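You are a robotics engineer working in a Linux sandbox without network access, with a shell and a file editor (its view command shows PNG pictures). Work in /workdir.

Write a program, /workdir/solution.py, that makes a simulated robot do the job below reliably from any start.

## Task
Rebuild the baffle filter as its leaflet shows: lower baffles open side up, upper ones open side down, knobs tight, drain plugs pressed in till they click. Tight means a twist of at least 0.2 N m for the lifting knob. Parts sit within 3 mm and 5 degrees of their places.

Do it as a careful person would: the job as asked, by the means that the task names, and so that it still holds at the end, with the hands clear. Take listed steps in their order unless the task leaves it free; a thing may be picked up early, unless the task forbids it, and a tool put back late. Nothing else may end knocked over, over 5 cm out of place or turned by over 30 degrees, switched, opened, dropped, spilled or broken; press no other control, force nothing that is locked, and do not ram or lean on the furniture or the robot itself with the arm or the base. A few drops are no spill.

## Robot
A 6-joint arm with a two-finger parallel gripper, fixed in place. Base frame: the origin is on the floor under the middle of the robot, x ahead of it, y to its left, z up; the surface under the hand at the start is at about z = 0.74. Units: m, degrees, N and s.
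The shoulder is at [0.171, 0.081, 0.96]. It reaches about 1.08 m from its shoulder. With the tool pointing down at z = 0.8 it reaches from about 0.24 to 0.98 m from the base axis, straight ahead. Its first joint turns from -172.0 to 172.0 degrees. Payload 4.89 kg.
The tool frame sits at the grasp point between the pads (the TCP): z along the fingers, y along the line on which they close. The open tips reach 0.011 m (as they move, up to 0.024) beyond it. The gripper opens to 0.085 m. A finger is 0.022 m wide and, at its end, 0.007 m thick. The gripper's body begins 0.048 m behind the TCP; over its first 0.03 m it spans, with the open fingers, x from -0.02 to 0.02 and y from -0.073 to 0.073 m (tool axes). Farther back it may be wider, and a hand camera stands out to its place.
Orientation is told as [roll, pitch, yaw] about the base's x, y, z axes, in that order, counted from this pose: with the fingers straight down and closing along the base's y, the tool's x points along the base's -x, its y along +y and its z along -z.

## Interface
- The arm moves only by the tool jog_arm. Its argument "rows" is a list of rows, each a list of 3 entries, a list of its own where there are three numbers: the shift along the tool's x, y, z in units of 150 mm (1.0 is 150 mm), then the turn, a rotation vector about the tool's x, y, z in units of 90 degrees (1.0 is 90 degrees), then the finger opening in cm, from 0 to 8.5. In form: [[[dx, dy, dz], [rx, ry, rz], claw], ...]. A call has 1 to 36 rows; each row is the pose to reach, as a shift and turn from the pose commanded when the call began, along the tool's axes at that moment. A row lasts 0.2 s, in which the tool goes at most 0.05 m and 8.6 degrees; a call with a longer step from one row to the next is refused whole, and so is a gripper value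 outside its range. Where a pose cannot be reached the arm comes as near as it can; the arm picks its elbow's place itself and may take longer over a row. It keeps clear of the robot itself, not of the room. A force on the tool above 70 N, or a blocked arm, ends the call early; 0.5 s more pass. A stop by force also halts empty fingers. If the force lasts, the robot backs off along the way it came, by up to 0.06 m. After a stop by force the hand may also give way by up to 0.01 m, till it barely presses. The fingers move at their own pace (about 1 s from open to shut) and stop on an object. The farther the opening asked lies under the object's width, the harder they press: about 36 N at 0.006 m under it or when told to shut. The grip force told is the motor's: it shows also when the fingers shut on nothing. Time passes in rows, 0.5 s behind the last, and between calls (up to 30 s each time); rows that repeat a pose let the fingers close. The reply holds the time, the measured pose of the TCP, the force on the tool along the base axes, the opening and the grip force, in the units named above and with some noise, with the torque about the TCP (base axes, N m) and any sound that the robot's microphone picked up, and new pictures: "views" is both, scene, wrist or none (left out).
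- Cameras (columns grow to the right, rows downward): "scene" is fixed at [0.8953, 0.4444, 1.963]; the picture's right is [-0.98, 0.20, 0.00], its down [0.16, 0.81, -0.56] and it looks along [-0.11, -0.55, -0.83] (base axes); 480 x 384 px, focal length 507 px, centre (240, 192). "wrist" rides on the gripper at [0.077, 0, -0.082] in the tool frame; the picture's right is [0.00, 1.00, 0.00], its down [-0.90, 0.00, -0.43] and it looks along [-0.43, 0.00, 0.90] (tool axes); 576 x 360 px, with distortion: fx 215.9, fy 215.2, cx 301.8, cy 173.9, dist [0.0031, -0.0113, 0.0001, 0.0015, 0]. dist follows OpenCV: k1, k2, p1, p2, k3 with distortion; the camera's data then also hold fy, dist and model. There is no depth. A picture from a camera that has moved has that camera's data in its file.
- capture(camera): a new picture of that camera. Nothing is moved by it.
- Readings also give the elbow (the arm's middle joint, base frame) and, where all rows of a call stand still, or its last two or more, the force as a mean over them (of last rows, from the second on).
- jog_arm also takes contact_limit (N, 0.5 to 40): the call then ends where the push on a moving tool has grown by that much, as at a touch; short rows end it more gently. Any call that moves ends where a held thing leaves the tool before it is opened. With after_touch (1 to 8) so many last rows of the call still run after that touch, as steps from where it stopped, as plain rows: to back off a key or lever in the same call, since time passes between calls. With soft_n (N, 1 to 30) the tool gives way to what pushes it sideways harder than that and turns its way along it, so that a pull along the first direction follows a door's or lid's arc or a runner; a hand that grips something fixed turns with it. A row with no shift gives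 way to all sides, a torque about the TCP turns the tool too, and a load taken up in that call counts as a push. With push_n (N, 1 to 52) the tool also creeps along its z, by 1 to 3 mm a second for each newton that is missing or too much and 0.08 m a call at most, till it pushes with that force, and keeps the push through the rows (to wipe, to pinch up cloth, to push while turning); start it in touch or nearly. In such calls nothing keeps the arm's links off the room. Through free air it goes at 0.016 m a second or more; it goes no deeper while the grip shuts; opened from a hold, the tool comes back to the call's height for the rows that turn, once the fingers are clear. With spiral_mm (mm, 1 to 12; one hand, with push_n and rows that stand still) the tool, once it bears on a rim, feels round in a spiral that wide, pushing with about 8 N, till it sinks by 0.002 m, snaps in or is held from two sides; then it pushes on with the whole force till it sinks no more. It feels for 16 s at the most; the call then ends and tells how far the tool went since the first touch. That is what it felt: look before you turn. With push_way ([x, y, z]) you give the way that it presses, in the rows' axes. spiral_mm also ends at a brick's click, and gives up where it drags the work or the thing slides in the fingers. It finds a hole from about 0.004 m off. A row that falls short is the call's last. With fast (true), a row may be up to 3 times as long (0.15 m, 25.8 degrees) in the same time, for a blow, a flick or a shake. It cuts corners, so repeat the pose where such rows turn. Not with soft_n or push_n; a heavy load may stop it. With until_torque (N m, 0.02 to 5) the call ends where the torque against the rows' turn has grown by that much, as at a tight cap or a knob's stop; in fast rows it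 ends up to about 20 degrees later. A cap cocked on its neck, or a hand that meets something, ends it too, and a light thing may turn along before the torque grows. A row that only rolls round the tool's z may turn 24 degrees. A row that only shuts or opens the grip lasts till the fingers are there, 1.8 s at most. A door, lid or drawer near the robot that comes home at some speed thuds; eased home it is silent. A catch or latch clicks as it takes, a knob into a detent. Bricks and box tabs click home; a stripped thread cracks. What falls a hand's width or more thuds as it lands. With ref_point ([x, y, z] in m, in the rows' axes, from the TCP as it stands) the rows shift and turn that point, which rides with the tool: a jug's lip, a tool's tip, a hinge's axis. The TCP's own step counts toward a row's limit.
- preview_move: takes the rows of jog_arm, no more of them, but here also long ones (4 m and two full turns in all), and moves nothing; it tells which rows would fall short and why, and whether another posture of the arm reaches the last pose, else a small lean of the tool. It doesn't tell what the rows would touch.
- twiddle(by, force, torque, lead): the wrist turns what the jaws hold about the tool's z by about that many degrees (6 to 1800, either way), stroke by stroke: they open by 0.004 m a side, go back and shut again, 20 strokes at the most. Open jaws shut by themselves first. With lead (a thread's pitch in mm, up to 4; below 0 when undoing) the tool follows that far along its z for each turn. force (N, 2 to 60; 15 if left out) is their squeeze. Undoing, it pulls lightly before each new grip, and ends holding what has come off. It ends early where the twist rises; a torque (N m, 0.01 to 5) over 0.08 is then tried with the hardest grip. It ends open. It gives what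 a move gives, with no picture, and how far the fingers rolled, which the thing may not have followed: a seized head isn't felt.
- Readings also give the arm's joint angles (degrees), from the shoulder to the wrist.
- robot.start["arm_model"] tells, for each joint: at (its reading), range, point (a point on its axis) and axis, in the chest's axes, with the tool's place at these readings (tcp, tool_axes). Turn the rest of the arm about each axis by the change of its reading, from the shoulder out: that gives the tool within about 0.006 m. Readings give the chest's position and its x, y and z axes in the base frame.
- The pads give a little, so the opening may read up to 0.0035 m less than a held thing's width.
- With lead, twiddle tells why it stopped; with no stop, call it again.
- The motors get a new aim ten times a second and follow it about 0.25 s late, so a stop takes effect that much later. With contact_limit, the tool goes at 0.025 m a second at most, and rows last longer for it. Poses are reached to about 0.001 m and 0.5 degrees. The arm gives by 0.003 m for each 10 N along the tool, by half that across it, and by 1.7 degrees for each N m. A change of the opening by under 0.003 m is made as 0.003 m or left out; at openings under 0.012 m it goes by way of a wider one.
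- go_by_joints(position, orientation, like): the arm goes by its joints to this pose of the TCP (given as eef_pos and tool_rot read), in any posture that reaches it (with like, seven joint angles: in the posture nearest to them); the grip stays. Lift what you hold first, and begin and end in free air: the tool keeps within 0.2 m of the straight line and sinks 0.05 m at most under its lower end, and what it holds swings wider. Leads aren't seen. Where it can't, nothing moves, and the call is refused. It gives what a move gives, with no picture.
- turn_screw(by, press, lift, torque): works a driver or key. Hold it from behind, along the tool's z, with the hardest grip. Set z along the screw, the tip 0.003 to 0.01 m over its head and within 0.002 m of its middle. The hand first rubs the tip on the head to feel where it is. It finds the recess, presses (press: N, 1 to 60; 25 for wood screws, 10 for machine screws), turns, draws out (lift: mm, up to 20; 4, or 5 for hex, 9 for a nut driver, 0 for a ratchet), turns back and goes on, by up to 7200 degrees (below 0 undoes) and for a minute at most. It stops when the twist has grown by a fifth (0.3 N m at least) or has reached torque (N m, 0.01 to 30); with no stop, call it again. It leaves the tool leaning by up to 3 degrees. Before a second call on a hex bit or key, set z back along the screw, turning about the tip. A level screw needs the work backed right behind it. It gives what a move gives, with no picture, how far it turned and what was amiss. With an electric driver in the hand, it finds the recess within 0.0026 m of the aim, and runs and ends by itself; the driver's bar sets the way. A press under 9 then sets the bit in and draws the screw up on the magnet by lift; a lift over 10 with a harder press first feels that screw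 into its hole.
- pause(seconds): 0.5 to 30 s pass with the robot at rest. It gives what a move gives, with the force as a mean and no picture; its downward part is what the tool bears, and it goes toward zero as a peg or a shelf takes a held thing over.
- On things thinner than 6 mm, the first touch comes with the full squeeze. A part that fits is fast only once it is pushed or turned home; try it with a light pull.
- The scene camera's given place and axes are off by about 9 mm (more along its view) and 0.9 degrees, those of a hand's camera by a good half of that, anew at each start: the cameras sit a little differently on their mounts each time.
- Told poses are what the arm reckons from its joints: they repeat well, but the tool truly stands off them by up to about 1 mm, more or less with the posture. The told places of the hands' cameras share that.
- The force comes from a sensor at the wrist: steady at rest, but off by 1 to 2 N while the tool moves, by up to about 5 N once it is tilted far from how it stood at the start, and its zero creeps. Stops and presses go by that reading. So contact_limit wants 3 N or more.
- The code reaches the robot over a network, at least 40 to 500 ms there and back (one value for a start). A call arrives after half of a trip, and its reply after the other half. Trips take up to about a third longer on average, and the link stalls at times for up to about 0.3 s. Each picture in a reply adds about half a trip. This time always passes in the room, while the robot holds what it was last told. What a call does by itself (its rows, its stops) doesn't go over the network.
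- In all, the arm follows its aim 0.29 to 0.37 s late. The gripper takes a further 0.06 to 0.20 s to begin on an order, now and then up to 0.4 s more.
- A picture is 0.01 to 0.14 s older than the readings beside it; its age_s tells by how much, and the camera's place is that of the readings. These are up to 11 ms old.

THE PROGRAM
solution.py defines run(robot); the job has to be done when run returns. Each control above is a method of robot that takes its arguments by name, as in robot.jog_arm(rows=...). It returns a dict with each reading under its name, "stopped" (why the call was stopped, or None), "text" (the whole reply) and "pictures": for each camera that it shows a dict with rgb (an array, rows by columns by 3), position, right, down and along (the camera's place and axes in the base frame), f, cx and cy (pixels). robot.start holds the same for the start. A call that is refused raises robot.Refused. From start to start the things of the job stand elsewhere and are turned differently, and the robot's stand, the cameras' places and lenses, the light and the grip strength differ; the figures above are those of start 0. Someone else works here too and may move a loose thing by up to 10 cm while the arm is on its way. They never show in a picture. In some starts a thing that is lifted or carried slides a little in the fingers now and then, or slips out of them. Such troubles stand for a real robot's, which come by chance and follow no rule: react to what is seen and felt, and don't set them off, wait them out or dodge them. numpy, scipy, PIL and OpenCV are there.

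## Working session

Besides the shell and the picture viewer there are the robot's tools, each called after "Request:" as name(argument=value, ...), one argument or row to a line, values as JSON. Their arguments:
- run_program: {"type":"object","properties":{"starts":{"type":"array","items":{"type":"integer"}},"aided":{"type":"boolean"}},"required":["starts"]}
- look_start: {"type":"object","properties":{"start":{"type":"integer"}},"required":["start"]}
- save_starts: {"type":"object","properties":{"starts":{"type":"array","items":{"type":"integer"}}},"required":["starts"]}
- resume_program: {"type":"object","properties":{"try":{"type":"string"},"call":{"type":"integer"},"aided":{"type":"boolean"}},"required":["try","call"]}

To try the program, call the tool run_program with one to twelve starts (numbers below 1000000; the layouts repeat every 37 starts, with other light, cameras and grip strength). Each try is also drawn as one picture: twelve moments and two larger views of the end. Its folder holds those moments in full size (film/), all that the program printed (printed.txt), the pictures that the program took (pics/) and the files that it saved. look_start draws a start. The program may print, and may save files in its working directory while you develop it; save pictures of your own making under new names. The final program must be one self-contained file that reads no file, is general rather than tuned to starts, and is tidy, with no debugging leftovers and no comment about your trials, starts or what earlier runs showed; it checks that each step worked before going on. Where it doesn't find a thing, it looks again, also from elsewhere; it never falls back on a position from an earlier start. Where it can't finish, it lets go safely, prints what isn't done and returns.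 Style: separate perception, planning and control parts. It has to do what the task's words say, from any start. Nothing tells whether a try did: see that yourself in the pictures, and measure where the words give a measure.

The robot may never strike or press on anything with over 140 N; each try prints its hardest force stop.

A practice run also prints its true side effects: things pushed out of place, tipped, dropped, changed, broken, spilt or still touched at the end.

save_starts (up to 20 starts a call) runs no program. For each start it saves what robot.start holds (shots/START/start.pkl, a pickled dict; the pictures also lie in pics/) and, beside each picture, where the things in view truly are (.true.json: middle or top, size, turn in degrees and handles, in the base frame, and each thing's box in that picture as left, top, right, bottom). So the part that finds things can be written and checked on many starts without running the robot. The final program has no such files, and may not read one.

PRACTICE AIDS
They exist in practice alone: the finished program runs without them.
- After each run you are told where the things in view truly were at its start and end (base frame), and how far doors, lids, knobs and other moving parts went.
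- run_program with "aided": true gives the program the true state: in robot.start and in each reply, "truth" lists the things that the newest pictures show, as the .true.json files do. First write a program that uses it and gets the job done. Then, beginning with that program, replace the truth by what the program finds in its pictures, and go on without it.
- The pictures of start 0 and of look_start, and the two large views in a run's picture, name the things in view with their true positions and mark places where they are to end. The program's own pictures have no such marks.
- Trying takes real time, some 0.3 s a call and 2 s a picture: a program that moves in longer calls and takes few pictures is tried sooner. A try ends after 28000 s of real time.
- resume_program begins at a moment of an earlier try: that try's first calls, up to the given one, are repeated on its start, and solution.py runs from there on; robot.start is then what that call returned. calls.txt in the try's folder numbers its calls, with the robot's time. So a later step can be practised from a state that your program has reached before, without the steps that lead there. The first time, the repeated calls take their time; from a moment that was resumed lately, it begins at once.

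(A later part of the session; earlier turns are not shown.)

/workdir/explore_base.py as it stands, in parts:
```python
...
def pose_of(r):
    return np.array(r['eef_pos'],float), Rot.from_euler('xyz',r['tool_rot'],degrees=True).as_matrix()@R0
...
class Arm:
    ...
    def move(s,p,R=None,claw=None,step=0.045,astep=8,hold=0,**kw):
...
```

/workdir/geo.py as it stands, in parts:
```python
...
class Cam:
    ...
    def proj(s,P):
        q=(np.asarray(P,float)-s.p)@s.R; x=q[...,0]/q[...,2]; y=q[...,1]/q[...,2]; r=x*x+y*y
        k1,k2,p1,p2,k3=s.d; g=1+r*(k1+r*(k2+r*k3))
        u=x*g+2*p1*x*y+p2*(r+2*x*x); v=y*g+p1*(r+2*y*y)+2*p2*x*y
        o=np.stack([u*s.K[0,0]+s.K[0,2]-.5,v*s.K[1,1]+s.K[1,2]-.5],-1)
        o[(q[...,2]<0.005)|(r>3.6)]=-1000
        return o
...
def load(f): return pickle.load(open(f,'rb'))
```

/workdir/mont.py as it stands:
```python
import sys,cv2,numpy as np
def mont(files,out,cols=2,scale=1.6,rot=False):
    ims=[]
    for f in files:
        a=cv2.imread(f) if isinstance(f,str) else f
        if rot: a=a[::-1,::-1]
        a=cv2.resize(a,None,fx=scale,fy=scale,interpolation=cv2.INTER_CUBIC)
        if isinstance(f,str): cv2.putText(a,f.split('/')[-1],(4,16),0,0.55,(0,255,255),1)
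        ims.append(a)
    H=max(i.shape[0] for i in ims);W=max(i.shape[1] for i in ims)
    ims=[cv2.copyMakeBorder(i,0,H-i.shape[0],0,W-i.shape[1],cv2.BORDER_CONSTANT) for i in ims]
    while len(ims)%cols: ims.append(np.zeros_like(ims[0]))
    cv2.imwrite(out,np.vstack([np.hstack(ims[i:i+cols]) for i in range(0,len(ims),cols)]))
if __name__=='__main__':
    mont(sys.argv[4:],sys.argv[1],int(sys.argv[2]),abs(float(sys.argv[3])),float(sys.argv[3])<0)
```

View /workdir/v/a.png

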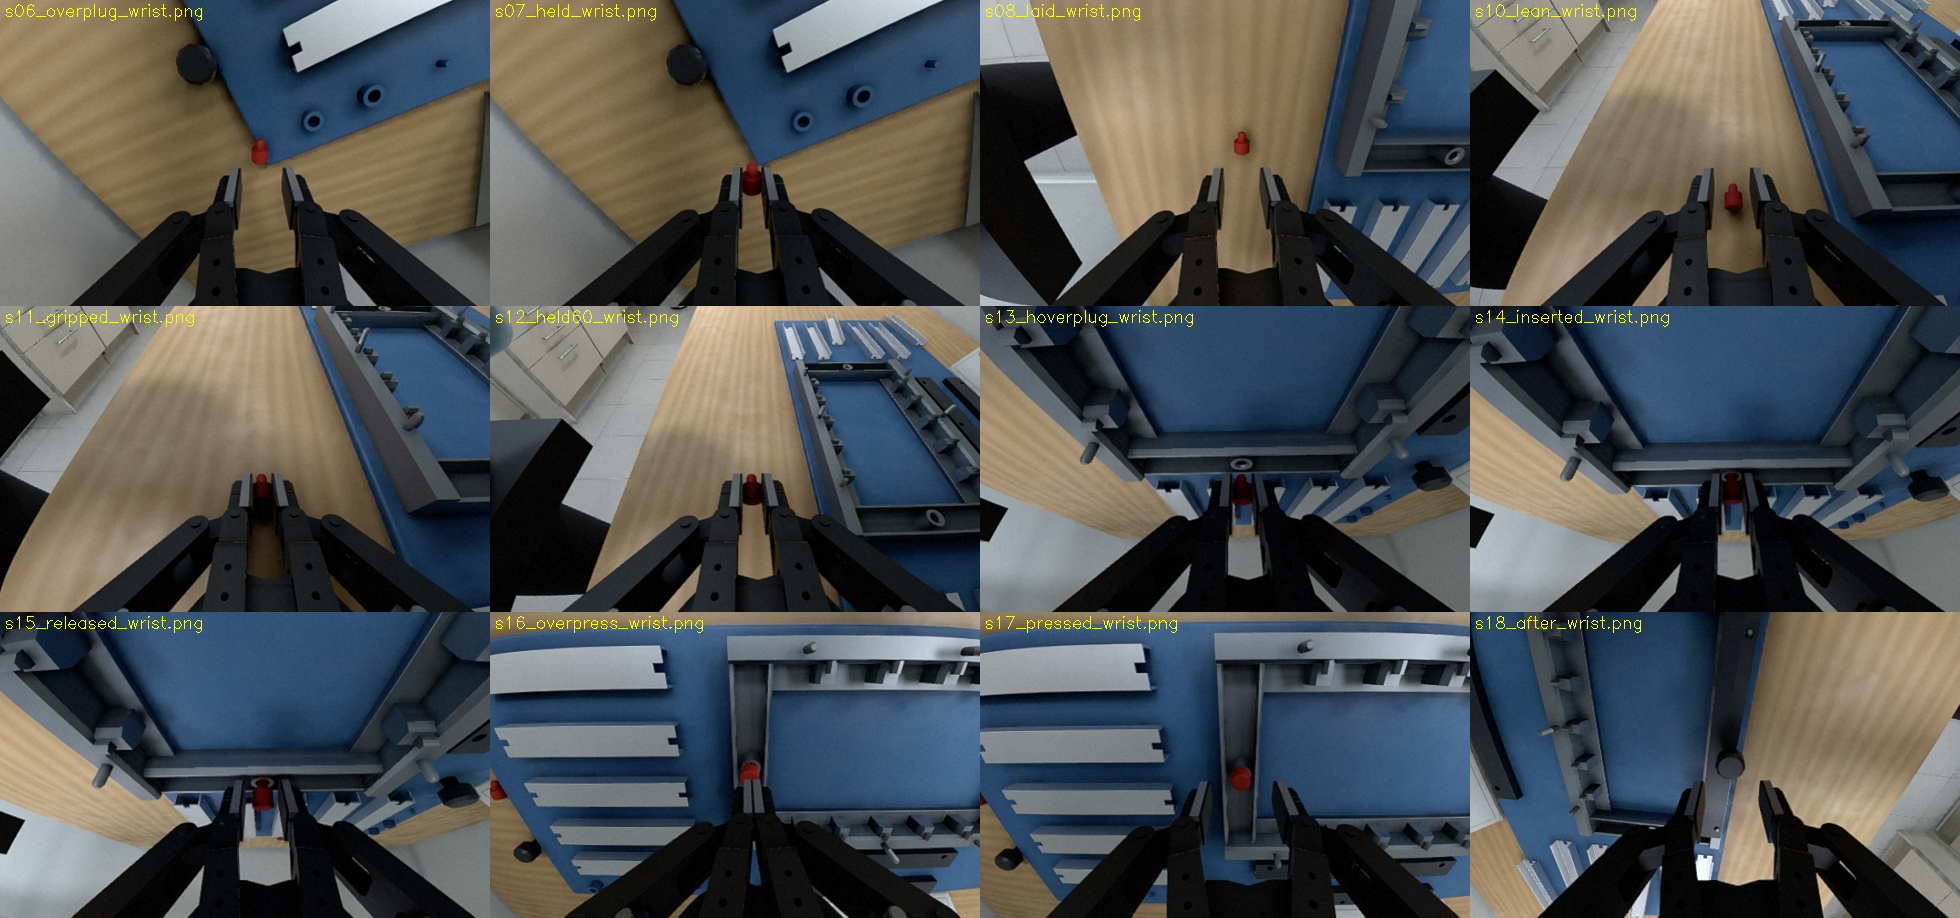

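View /workdir/v/b.png

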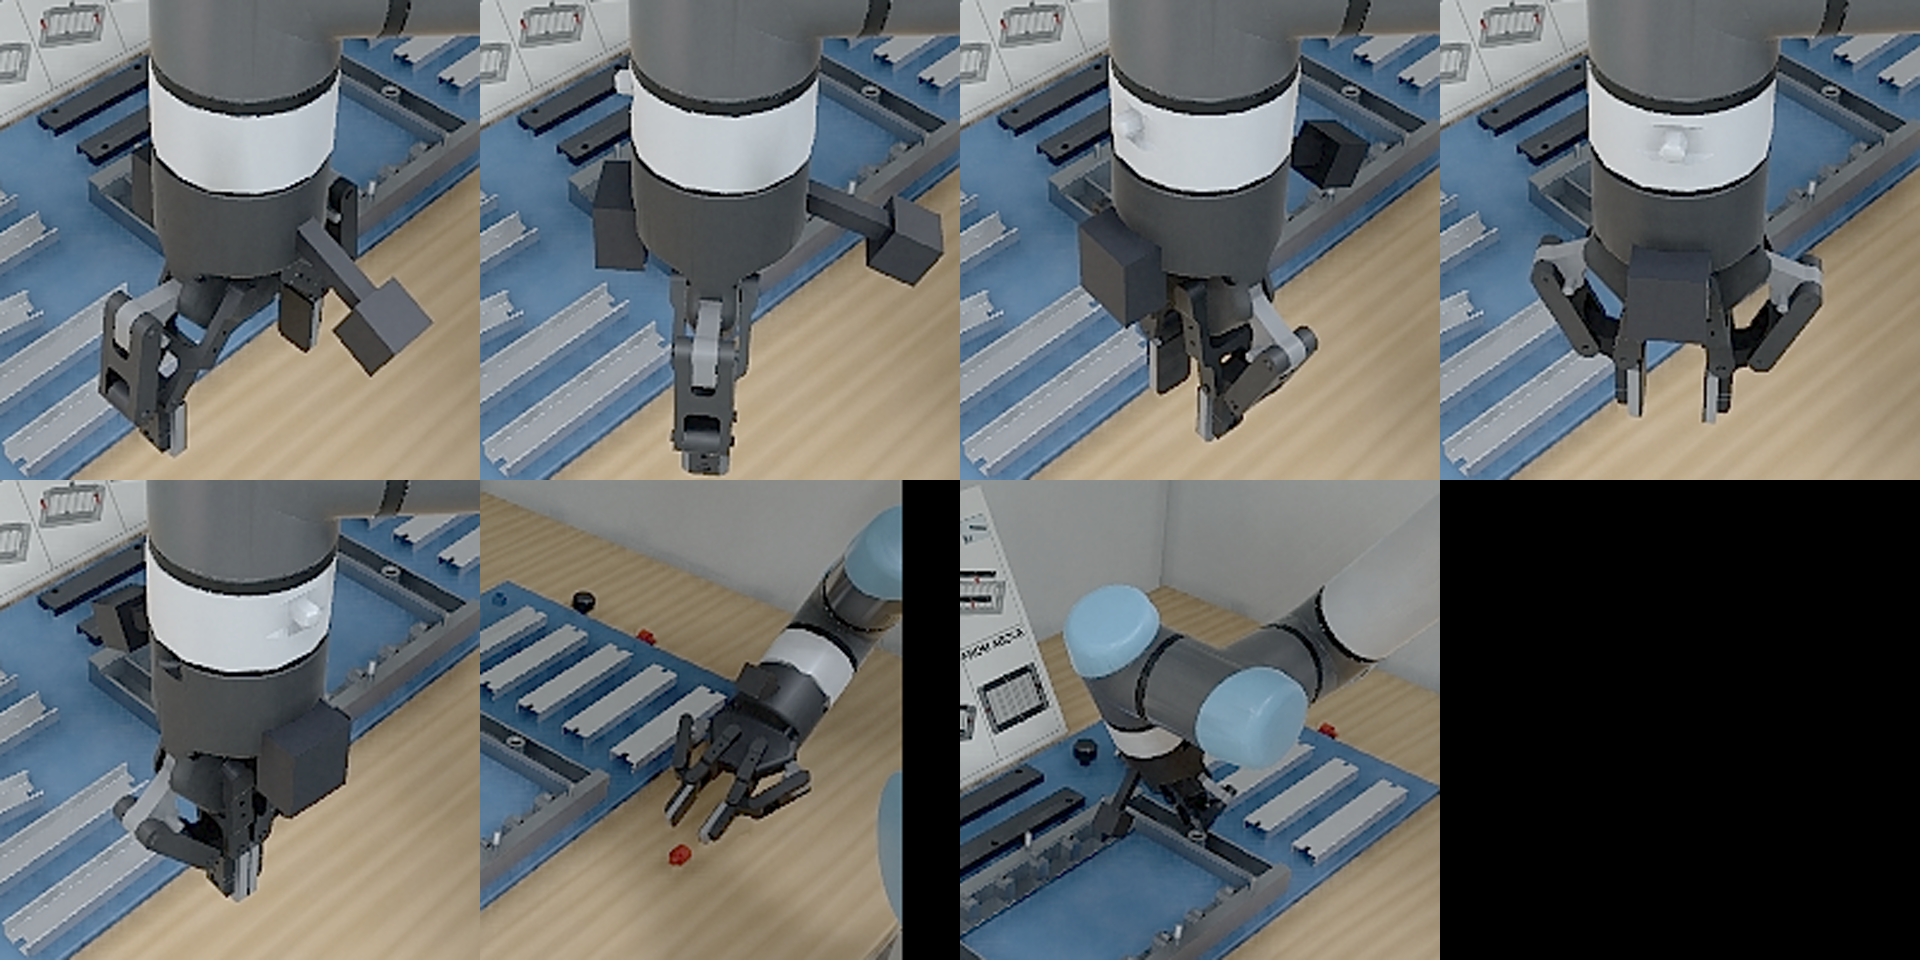

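```bash
cd /workdir; sed -n 64,72p runs/007_start5/calls.txt; cat explore_base.py > solution.py; cat >> solution.py <<'E'
def run(robot):
    a=Arm(robot); n=[0]
    skip=set(robot.start)|{'truth','mean force',"joints allow a turn about the tool's z of",'stops so far'}
    def say(tag,r,full=False):
        print(tag,r['time_s'],r['eef_pos'],r['tool_rot'],'q7',r['joint angles'][-1],'F',r['force'],'T',r['torque'],'w',r['gripper_width'],r['grip_force'],'|',(r['stopped'] or '')[:170],r.get('heard'))
    def grip(c):
        a.claw=c; r=robot.jog_arm(rows=[[[0,0,0],[0,0,0],c]]); a.last=r; say('grip %.1f'%c,r); return r
    def roll(deg,dz,c,per=23.5,pre=[],post=[],**kw):
        m=int(np.ceil(abs(deg)/per)); rows=[[[0,0,dz*i/m/0.15],[0,0,deg*i/m/90],c] for i in range(1,m+1)]
        rows=[[[0,0,0],[0,0,0],x] for x in pre]+rows+[[rows[-1][0],rows[-1][1],x] for x in post]
        r=robot.jog_arm(rows=rows,**kw); a.last=r; return r
    grip(2.3)
    for i in range(9):
        q=a.last['joint angles'][-1]
        r=roll(165-q,0.0009,2.3,until_torque=0.15); say('stroke',r,bool(r['stopped']))
        if r['stopped']: break
        q=r['joint angles'][-1]
        r=roll(-165-q,0,3.5,pre=[3.5],post=[2.3],**({'fast':True} if i%2 else {})); say('back',r)
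    say('rest',robot.pause(seconds=0.5)); grip(3.5); 
    if a.last['joint angles'][-1]>100: say('back',roll(-90,0,3.5))
    grip(0)
    for i in range(10):
        r=roll(3,0,0); say('step',r,True)
        if abs(r['torque'][2])>0.45: break
    grip(4.0); a.p,a.R=pose_of(a.last); a.move(a.p+[0,0,0.05]); r=robot.jog_arm(rows=[[[0,0,0],[0,0,0],4]],views='wrist'); print([t for t in r['truth'] if 'knob' in t['name']])
E
```

```text
64 113.0 s jog_arm
65 115.4 s jog_arm
66 118.2 s jog_arm
67 119.6 s jog_arm
68 121.5 s jog_arm
69 123.2 s jog_arm
70 124.3 s jog_arm
71 125.5 s pause
72 126.8 s jog_arm
```

Request:
resume_program(
  try="007_start5",
  call=68,
  aided=true,
)

```text
start 5: the program ran to its end; ended at 202 s after 30 calls; force stops 1, the hardest at 70 N; side effects: none; picture: runs/008_start5/film.png
truly, at the start (base frame, m): baffle middle [0.535, 0.445, 0.757], turned 0.0 degrees; baffle middle [0.595, 0.445, 0.757], turned 0.0 degrees; baffle middle [0.658, 0.512, 0.757], turned -9.0 degrees; baffle middle [0.715, 0.445, 0.757], turned 0.0 degrees; baffle middle [0.775, 0.445, 0.757], turned 0.0 degrees; baffle middle [0.852, 0.51, 0.757], turned -178.0 degrees; baffle middle [0.535, -0.155, 0.757], turned -180.0 degrees; baffle middle [0.595, -0.155, 0.757], turned -180.0 degrees; baffle middle [0.655, -0.155, 0.757], turned -180.0 degrees; baffle middle [0.715, -0.155, 0.757], turned -180.0 degrees; baffle middle [0.775, -0.155, 0.757], turned -180.0 degrees; keeper bar middle [0.769, 0.145, 0.755], turned -90.0 degrees; keeper bar middle [0.831, 0.145, 0.755], turned 90.0 degrees; lifting knob middle [0.811, -0.043, 0.763], turned 4.0 degrees; lifting knob middle [0.754, -0.306, 0.753], turned -164.0 degrees; drain plug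 middle [0.84, -0.293, 0.758], turned 132.0 degrees
truly, at the end (base frame, m): baffle middle [0.535, 0.445, 0.757], turned 0.0 degrees; baffle middle [0.595, 0.445, 0.757], turned 0.0 degrees; baffle middle [0.658, 0.512, 0.757], turned -9.0 degrees; baffle middle [0.715, 0.445, 0.757], turned 0.0 degrees; baffle middle [0.775, 0.445, 0.757], turned 0.0 degrees; baffle middle [0.852, 0.51, 0.757], turned -178.0 degrees; baffle middle [0.535, -0.155, 0.757], turned -180.0 degrees; baffle middle [0.595, -0.155, 0.757], turned -180.0 degrees; baffle middle [0.655, -0.155, 0.757], turned -180.0 degrees; baffle middle [0.715, -0.155, 0.757], turned -180.0 degrees; baffle middle [0.775, -0.155, 0.757], turned -180.0 degrees; keeper bar middle [0.533, 0.146, 0.783], turned -90.0 degrees; keeper bar middle [0.831, 0.145, 0.755], turned 90.0 degrees; lifting knob middle [0.525, 0.145, 0.802], turned 48.0 degrees; lifting knob middle [0.754, -0.306, 0.753], turned -164.0 degrees; drain plug middle [0.619, -0.002, 0.774], turned 76.0 degrees
 -164.0] q7 165.4 F [-0.3, 0.6, 0.1] T [-0.12, -0.06, 0.0] w 0.0276 16.3 |  None
back 180.5 [0.5251, 0.1451, 0.8269] [0.1, 0.0, 166.5] q7 -165.1 F [-0.8, 0.7, 0.3] T [-0.13, -0.1, -0.01] w 0.0276 20.1 |  None
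stroke 183.4 [0.5247, 0.1452, 0.8264] [0.1, -0.1, -31.6] q7 33.0 F [0.3, 1.1, 0.6] T [-0.13, -0.07, -0.08] w 0.0268 17.2 | stopped in row 11: the torque grew by the amount asked; the commanded pose is now the measured one None
rest 184.6 [0.5247, 0.1452, 0.8264] [0.0, -0.1, -31.5] q7 32.9 F [0.0, 0.9, 0.4] T [-0.12, -0.08, 0.08] w 0.0268 16.8 |  None
grip 3.5 186.0 [0.5247, 0.1452, 0.8264] [0.1, -0.1, -31.5] q7 32.8 F [-0.4, 0.6, 0.5] T [-0.09, -0.05, 0.0] w 0.0355 0.0 |  None
grip 0.0 187.6 [0.5247, 0.1452, 0.8265] [0.0, -0.1, -31.5] q7 32.9 F [-0.2, -0.8, 1.1] T [-0.11, 0.02, -0.02] w 0.0264 42.7 |  None
step 188.6 [0.5247, 0.1452, 0.8265] [0.0, -0.1, -34.2] q7 35.6 F [-1.2, 0.1, 1.0] T [0.2, -0.09, 0.05] w 0.0264 43.1 |  None
step 189.8 [0.5247, 0.1452, 0.8265] [0.1, -0.1, -37.3] q7 38.7 F [-1.1, 0.2, 0.1] T [0.21, -0.17, 0.11] w 0.0268 42.9 |  None
step 190.8 [0.5247, 0.1452, 0.8265] [0.1, -0.1, -40.5] q7 41.9 F [1.1, 1.8, 0.2] T [-0.47, 0.03, 0.14] w 0.0268 42.6 |  None
step 191.9 [0.5247, 0.1453, 0.8264] [0.1, -0.1, -43.0] q7 44.4 F [-1.0, 0.3, 0.7] T [-0.17, -0.03, 0.09] w 0.0268 42.5 |  None
step 192.8 [0.5247, 0.1453, 0.8264] [0.1, -0.1, -46.0] q7 47.4 F [-0.3, 0.3, -0.2] T [-0.3, -0.06, 0.17] w 0.0268 42.8 |  None
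step 193.8 [0.5247, 0.1453, 0.8264] [0.1, -0.1, -49.0] q7 50.4 F [1.1, 1.2, 0.2] T [-0.39, 0.04, 0.23] w 0.0268 42.3 |  None
step 194.8 [0.5247, 0.1453, 0.8264] [0.0, -0.1, -51.9] q7 53.3 F [-1.5, -0.1, 2.5] T [0.04, 0.11, 0.18] w 0.0268 43.2 |  None
step 195.8 [0.5247, 0.1453, 0.8264] [0.0, -0.1, -54.9] q7 56.4 F [-1.6, 0.0, 0.9] T [0.15, -0.15, 0.22] w 0.0268 42.9 |  None
step 196.8 [0.5247, 0.1453, 0.8264] [0.1, -0.1, -57.9] q7 59.3 F [0.1, 1.0, 0.4] T [-0.12, -0.04, 0.29] w 0.0268 42.5 |  None
step 197.8 [0.5247, 0.1453, 0.8264] [0.1, -0.1, -60.9] q7 62.3 F [2.5, 1.1, 0.9] T [-0.29, 0.02, 0.44] w 0.0268 43.1 |  None
grip 4.0 199.3 [0.5247, 0.1453, 0.8264] [0.1, -0.1, -61.6] q7 63.0 F [0.0, 1.2, 0.7] T [-0.18, -0.01, 0.0] w 0.0404 0.1 |  None
[{'name': 'lifting knob', 'centre': [0.525, 0.145, 0.802], 'size': [0.028, 0.027, 0.027], 'yaw': 48.0, 'tilt': 0, 'foot_top_z': [0.789, 0.816]}, {'name': 'lifting knob', 'centre': [0.754, -0.306, 0.753], 'size': [0.028, 0.027, 0.027], 'yaw': -164.0, 'tilt': 0, 'foot_top_z': [0.74, 0.767]}]
```

```bash
cd /workdir; cut -c1-300 runs/008*/printed.txt
```

```text
grip 2.3 123.1 [0.5247, 0.1453, 0.8318] [-0.1, -0.2, 167.9] q7 -166.6 F [-0.7, 0.0, 0.4] T [-0.01, -0.09, 0.0] w 0.0281 23.1 |  None
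stroke 127.3 [0.5246, 0.145, 0.8309] [0.0, 0.2, -163.3] q7 164.7 F [-0.9, 0.9, 0.5] T [-0.12, -0.05, 0.03] w 0.0281 22.6 |  None
back 132.7 [0.5245, 0.1452, 0.8312] [0.0, -0.2, 166.0] q7 -164.7 F [-0.2, 0.7, -0.1] T [-0.13, -0.06, 0.04] w 0.0281 20.9 |  None
stroke 136.5 [0.5248, 0.1448, 0.83] [0.0, 0.0, -163.5] q7 164.8 F [-0.7, 1.5, 0.1] T [-0.19, -0.05, 0.03] w 0.0281 21.3 |  None
back 141.9 [0.5251, 0.1449, 0.8304] [0.0, 0.0, 166.5] q7 -165.1 F [-0.7, 0.5, 0.5] T [-0.06, -0.12, 0.0] w 0.0276 17.0 |  None
stroke 145.7 [0.525, 0.145, 0.8296] [0.0, 0.0, -163.8] q7 165.2 F [0.0, 0.9, 0.3] T [-0.12, 0.03, 0.02] w 0.0276 17.1 |  None
back 151.1 [0.5249, 0.145, 0.8297] [0.1, 0.0, 166.3] q7 -164.9 F [-1.0, 0.6, 0.2] T [-0.12, -0.14, -0.01] w 0.0271 16.2 |  None
stroke 155.3 [0.5248, 0.1451, 0.8286] [0.1, -0.1, -163.4] q7 164.8 F [-0.8, 1.1, -0.2] T [-0.14, -0.1, 0.01] w 0.0271 16.2 |  None
back 160.9 [0.5248, 0.1451, 0.8286] [0.0, -0.1, 166.4] q7 -165.0 F [-0.6, 0.1, 0.8] T [-0.04, -0.08, 0.0] w 0.0268 20.7 |  None
stroke 165.2 [0.5248, 0.1451, 0.828] [0.0, -0.1, -163.7] q7 165.1 F [0.1, 0.2, 0.4] T [-0.05, 0.02, 0.03] w 0.0268 20.6 |  None
back 170.9 [0.5249, 0.145, 0.828] [-0.3, -0.1, 166.6] q7 -165.4 F [0.1, 1.1, 0.1] T [-0.18, 0.02, -0.01] w 0.0276 17.2 |  None
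stroke 174.7 [0.525, 0.1451, 0.8267] [0.0, 0.0, -164.0] q7 165.4 F [-0.3, 0.6, 0.1] T [-0.12, -0.06, 0.0] w 0.0276 16.3 |  None
back 180.5 [0.5251, 0.1451, 0.8269] [0.1, 0.0, 166.5] q7 -165.1 F [-0.8, 0.7, 0.3] T [-0.13, -0.1, -0.01] w 0.0276 20.1 |  None
stroke 183.4 [0.5247, 0.1452, 0.8264] [0.1, -0.1, -31.6] q7 33.0 F [0.3, 1.1, 0.6] T [-0.13, -0.07, -0.08] w 0.0268 17.2 | stopped in row 11: the torque grew by the amount asked; the commanded pose is now the measured one None
rest 184.6 [0.5247, 0.1452, 0.8264] [0.0, -0.1, -31.5] q7 32.9 F [0.0, 0.9, 0.4] T [-0.12, -0.08, 0.08] w 0.0268 16.8 |  None
grip 3.5 186.0 [0.5247, 0.1452, 0.8264] [0.1, -0.1, -31.5] q7 32.8 F [-0.4, 0.6, 0.5] T [-0.09, -0.05, 0.0] w 0.0355 0.0 |  None
grip 0.0 187.6 [0.5247, 0.1452, 0.8265] [0.0, -0.1, -31.5] q7 32.9 F [-0.2, -0.8, 1.1] T [-0.11, 0.02, -0.02] w 0.0264 42.7 |  None
step 188.6 [0.5247, 0.1452, 0.8265] [0.0, -0.1, -34.2] q7 35.6 F [-1.2, 0.1, 1.0] T [0.2, -0.09, 0.05] w 0.0264 43.1 |  None
step 189.8 [0.5247, 0.1452, 0.8265] [0.1, -0.1, -37.3] q7 38.7 F [-1.1, 0.2, 0.1] T [0.21, -0.17, 0.11] w 0.0268 42.9 |  None
step 190.8 [0.5247, 0.1452, 0.8265] [0.1, -0.1, -40.5] q7 41.9 F [1.1, 1.8, 0.2] T [-0.47, 0.03, 0.14] w 0.0268 42.6 |  None
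step 191.9 [0.5247, 0.1453, 0.8264] [0.1, -0.1, -43.0] q7 44.4 F [-1.0, 0.3, 0.7] T [-0.17, -0.03, 0.09] w 0.0268 42.5 |  None
step 192.8 [0.5247, 0.1453, 0.8264] [0.1, -0.1, -46.0] q7 47.4 F [-0.3, 0.3, -0.2] T [-0.3, -0.06, 0.17] w 0.0268 42.8 |  None
step 193.8 [0.5247, 0.1453, 0.8264] [0.1, -0.1, -49.0] q7 50.4 F [1.1, 1.2, 0.2] T [-0.39, 0.04, 0.23] w 0.0268 42.3 |  None
step 194.8 [0.5247, 0.1453, 0.8264] [0.0, -0.1, -51.9] q7 53.3 F [-1.5, -0.1, 2.5] T [0.04, 0.11, 0.18] w 0.0268 43.2 |  None
step 195.8 [0.5247, 0.1453, 0.8264] [0.0, -0.1, -54.9] q7 56.4 F [-1.6, 0.0, 0.9] T [0.15, -0.15, 0.22] w 0.0268 42.9 |  None
step 196.8 [0.5247, 0.1453, 0.8264] [0.1, -0.1, -57.9] q7 59.3 F [0.1, 1.0, 0.4] T [-0.12, -0.04, 0.29] w 0.0268 42.5 |  None
step 197.8 [0.5247, 0.1453, 0.8264] [0.1, -0.1, -60.9] q7 62.3 F [2.5, 1.1, 0.9] T [-0.29, 0.02, 0.44] w 0.0268 43.1 |  None
grip 4.0 199.3 [0.5247, 0.1453, 0.8264] [0.1, -0.1, -61.6] q7 63.0 F [0.0, 1.2, 0.7] T [-0.18, -0.01, 0.0] w 0.0404 0.1 |  None
[{'name': 'lifting knob', 'centre': [0.525, 0.145, 0.802], 'size': [0.028, 0.027, 0.027], 'yaw': 48.0, 'tilt': 0, 'foot_top_z': [0.789, 0.816]}, {'name': 'lifting knob', 'centre': [0.754, -0.306, 0.753], 'size': [0.028, 0.027, 0.027], 'yaw': -164.0, 'tilt': 0, 'foot_top_z': [0.74, 0.767]}]
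```

```bash
cd /workdir; python3 mont.py v/a.png 4 0.85 shots/{0,1,2,3,4,6,7,8,9,10,11,12,13,14,15,16,17,18,19,20}/pics/000_wrist.png; cat > t.py <<'E'
from geo import *
import json
def bench(s):
    T=json.load(open(f'shots/{s}/pics/000_scene.true.json'))['things']
    up=[t for t in T if t['name']=='baffle' and t['tilt']==180]
    c=np.mean([t['centre'] for t in up],0); yaw=np.radians((up[0]['yaw']+180+90)%180-90)
    u=np.array([np.cos(yaw),np.sin(yaw),0]); v=np.array([-u[1],u[0],0])
    return c-0.036*u+0.3*v-[0,0,0.007],u,v,T,len(up)
if __name__=='__main__':
  for s in range(37):
    o,u,v,T,n=bench(s); d=load(f'shots/{s}/start.pkl'); line='%2d %d %s %4.0f '%(s,n,o[:2].round(3),np.degrees(np.arctan2(u[1],u[0])))
    for k in('scene','wrist'):
        c=Cam(d['pictures'][k]); L=np.log(cv2.GaussianBlur(c.rgb.astype('f'),(0,0),1)+6)
        def col(P):
            uv=c.proj(np.array(P)); ok=(uv[:,0]>0)&(uv[:,1]>0)&(uv[:,0]<c.rgb.shape[1]-1)&(uv[:,1]<(c.rgb.shape[0]-1 if k=='scene' else 200))
            if not ok.any(): return '   -    -  '
            l=L[uv[ok,1].round().astype(int),uv[ok,0].round().astype(int)]; return '%5.2f %5.2f'%(np.median(l[:,0]-l[:,2]),np.median(l[:,0]-l[:,1]))
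        line+='| '+col([o+a*u+b*v for a in(-.03,0,.03) for b in(-.08,0,.08)])+' '+col([o-[0,0,.01]+a*u+b*v for a in(-.2,-.25,-.3) for b in(-.3,-.1,0.1,.3)])+' '+col([t['centre'] for t in T if t['name']=='baffle'])
    print(line)
E
python3 t.py
```

```text
 0 5 [ 0.682 -0.335]  -45 | -0.54 -0.31  0.75  0.30  0.13  0.06| -0.63 -0.38  0.63  0.22  0.08  0.00
 1 5 [ 0.54  -0.406]  -45 | -0.72 -0.43  0.55  0.20 -0.05 -0.04| -0.63 -0.35  0.45  0.18 -0.01 -0.03
 2 5 [ 0.611 -0.406]  -45 | -0.71 -0.44  0.47  0.16 -0.72 -0.42|    -    -    0.43  0.15 -0.04 -0.04
 3 5 [ 0.611 -0.406]  -45 | -0.72 -0.41  0.50  0.20 -0.73 -0.40|    -    -    0.49  0.19 -0.09 -0.05
 4 5 [ 0.611 -0.335]  -45 | -0.58 -0.31  0.58  0.24 -0.52 -0.25| -0.58 -0.34  0.61  0.24    -    -  
 5 5 [0.619 0.145]    0 | -0.81 -0.46  0.46  0.16 -0.14 -0.07| -0.73 -0.41  0.36  0.13 -0.08 -0.05
 6 5 [ 0.575 -0.371]  -45 | -0.71 -0.43  0.56  0.19 -0.00 -0.03| -0.68 -0.41  0.48  0.18 -0.03 -0.04
 7 5 [0.569 0.095]    0 | -0.63 -0.36  0.54  0.20 -0.45 -0.23|    -    -    0.51  0.18  0.03 -0.01
 8 5 [0.569 0.145]    0 | -0.56 -0.31  0.60  0.23  0.06  0.02| -0.49 -0.27    -    -    0.13  0.06
 9 5 [ 0.611 -0.335]  -45 | -0.53 -0.33  0.63  0.24  0.11  0.03| -0.54 -0.31  0.57  0.25  0.18  0.09
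10 5 [0.619 0.045]    0 | -0.70 -0.44  0.52  0.18  0.07 -0.01|    -    -    0.67  0.24    -    -  
11 5 [0.619 0.145]    0 | -0.64 -0.38  0.58  0.22  0.06  0.04| -0.57 -0.33  0.46  0.18  0.03  0.01
12 5 [ 0.575 -0.441]  -45 | -0.63 -0.35  0.48  0.20 -0.02 -0.00| -0.69 -0.38  0.46  0.20    -    -  
13 5 [ 0.611 -0.406]  -45 | -0.65 -0.38  0.60  0.22  0.02  0.00| -0.56 -0.34  0.53  0.20  0.06 -0.00
14 5 [0.619 0.145]    0 | -0.69 -0.42  0.50  0.17  0.03 -0.01| -0.57 -0.33  0.42  0.16  0.02 -0.01
15 5 [0.619 0.095]    0 | -0.68 -0.38  0.53  0.21  0.01  0.01| -0.63 -0.36  0.57  0.22  0.03  0.02
16 5 [ 0.575 -0.441]  -45 | -0.69 -0.39  0.49  0.18 -0.03 -0.02| -0.68 -0.40  0.51  0.18 -0.03 -0.02
17 5 [ 0.54  -0.406]  -45 | -0.57 -0.33  0.50  0.19  0.06  0.01| -0.58 -0.36  0.66  0.26    -    -  
18 5 [0.619 0.095]    0 | -0.64 -0.39  0.52  0.17 -0.07 -0.06| -0.47 -0.27  0.57  0.23  0.10  0.04
19 5 [ 0.611 -0.406]  -45 | -0.79 -0.47  0.41  0.11 -0.40 -0.21|    -    -    0.51  0.19  0.03 -0.01
20 5 [0.619 0.145]    0 | -0.67 -0.39  0.53  0.19 -0.64 -0.37|    -    -    0.51  0.20  0.04  0.00
21 5 [ 0.646 -0.3  ]  -45 | -0.72 -0.43  0.55  0.18 -0.02 -0.04|    -    -    0.63  0.23  0.09  0.02
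22 5 [ 0.611 -0.406]  -45 | -0.67 -0.38  0.55  0.22  0.01  0.01| -0.61 -0.35  0.52  0.20  0.06  0.02
23 5 [0.619 0.245]    0 | -0.63 -0.39  0.60  0.20 -0.01 -0.04| -0.56 -0.33    -    -    0.03 -0.02
24 5 [ 0.611 -0.406]  -45 | -0.63 -0.35  0.50  0.21  0.01  0.01| -0.74 -0.42  0.40  0.15 -0.03 -0.03
25 5 [0.619 0.095]    0 | -0.82 -0.49  0.43  0.14 -0.78 -0.46|    -    -    0.45  0.16 -0.10 -0.05
26 5 [0.619 0.095]    0 | -0.52 -0.31  0.70  0.28  0.12  0.05| -0.64 -0.40  0.55  0.19  0.04 -0.01
27 5 [ 0.575 -0.441]  -45 | -0.67 -0.36  0.39  0.18 -0.05 -0.01| -0.68 -0.37  0.39  0.16 -0.19 -0.07
28 5 [ 0.54  -0.406]  -45 | -0.73 -0.42  0.40  0.15 -0.32 -0.16| -0.81 -0.47  0.34  0.13 -0.09 -0.06
29 5 [ 0.611 -0.335]  -45 | -0.62 -0.35  0.52  0.21 -0.56 -0.29| -0.58 -0.33  0.56  0.22  0.03  0.01
30 5 [ 0.505 -0.441]  -45 | -0.74 -0.45  0.55  0.20  0.04 -0.01| -0.72 -0.43  0.54  0.19  0.01 -0.01
31 5 [0.619 0.095]    0 | -0.74 -0.40  0.53  0.22 -0.01  0.01|    -    -    0.59  0.26  0.06  0.06
32 5 [ 0.505 -0.441]  -45 | -0.59 -0.36  0.64  0.23  0.09  0.02| -0.57 -0.34  0.55  0.20  0.06  0.01
33 5 [0.619 0.045]    0 | -0.75 -0.42  0.55  0.23 -0.19 -0.07| -0.53 -0.28  0.48  0.21  0.03  0.03
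34 5 [ 0.575 -0.441]  -45 | -0.60 -0.37  0.58  0.19 -0.53 -0.31| -0.61 -0.38  0.61  0.22    -    -  
35 5 [0.569 0.095]    0 | -0.70 -0.40  0.51  0.21  0.04  0.01| -0.62 -0.36  0.52  0.22  0.05  0.03
36 5 [0.619 0.045]    0 | -0.69 -0.40  0.51  0.19 -0.04 -0.02| -0.66 -0.36  0.50  0.22  0.02  0.02
```

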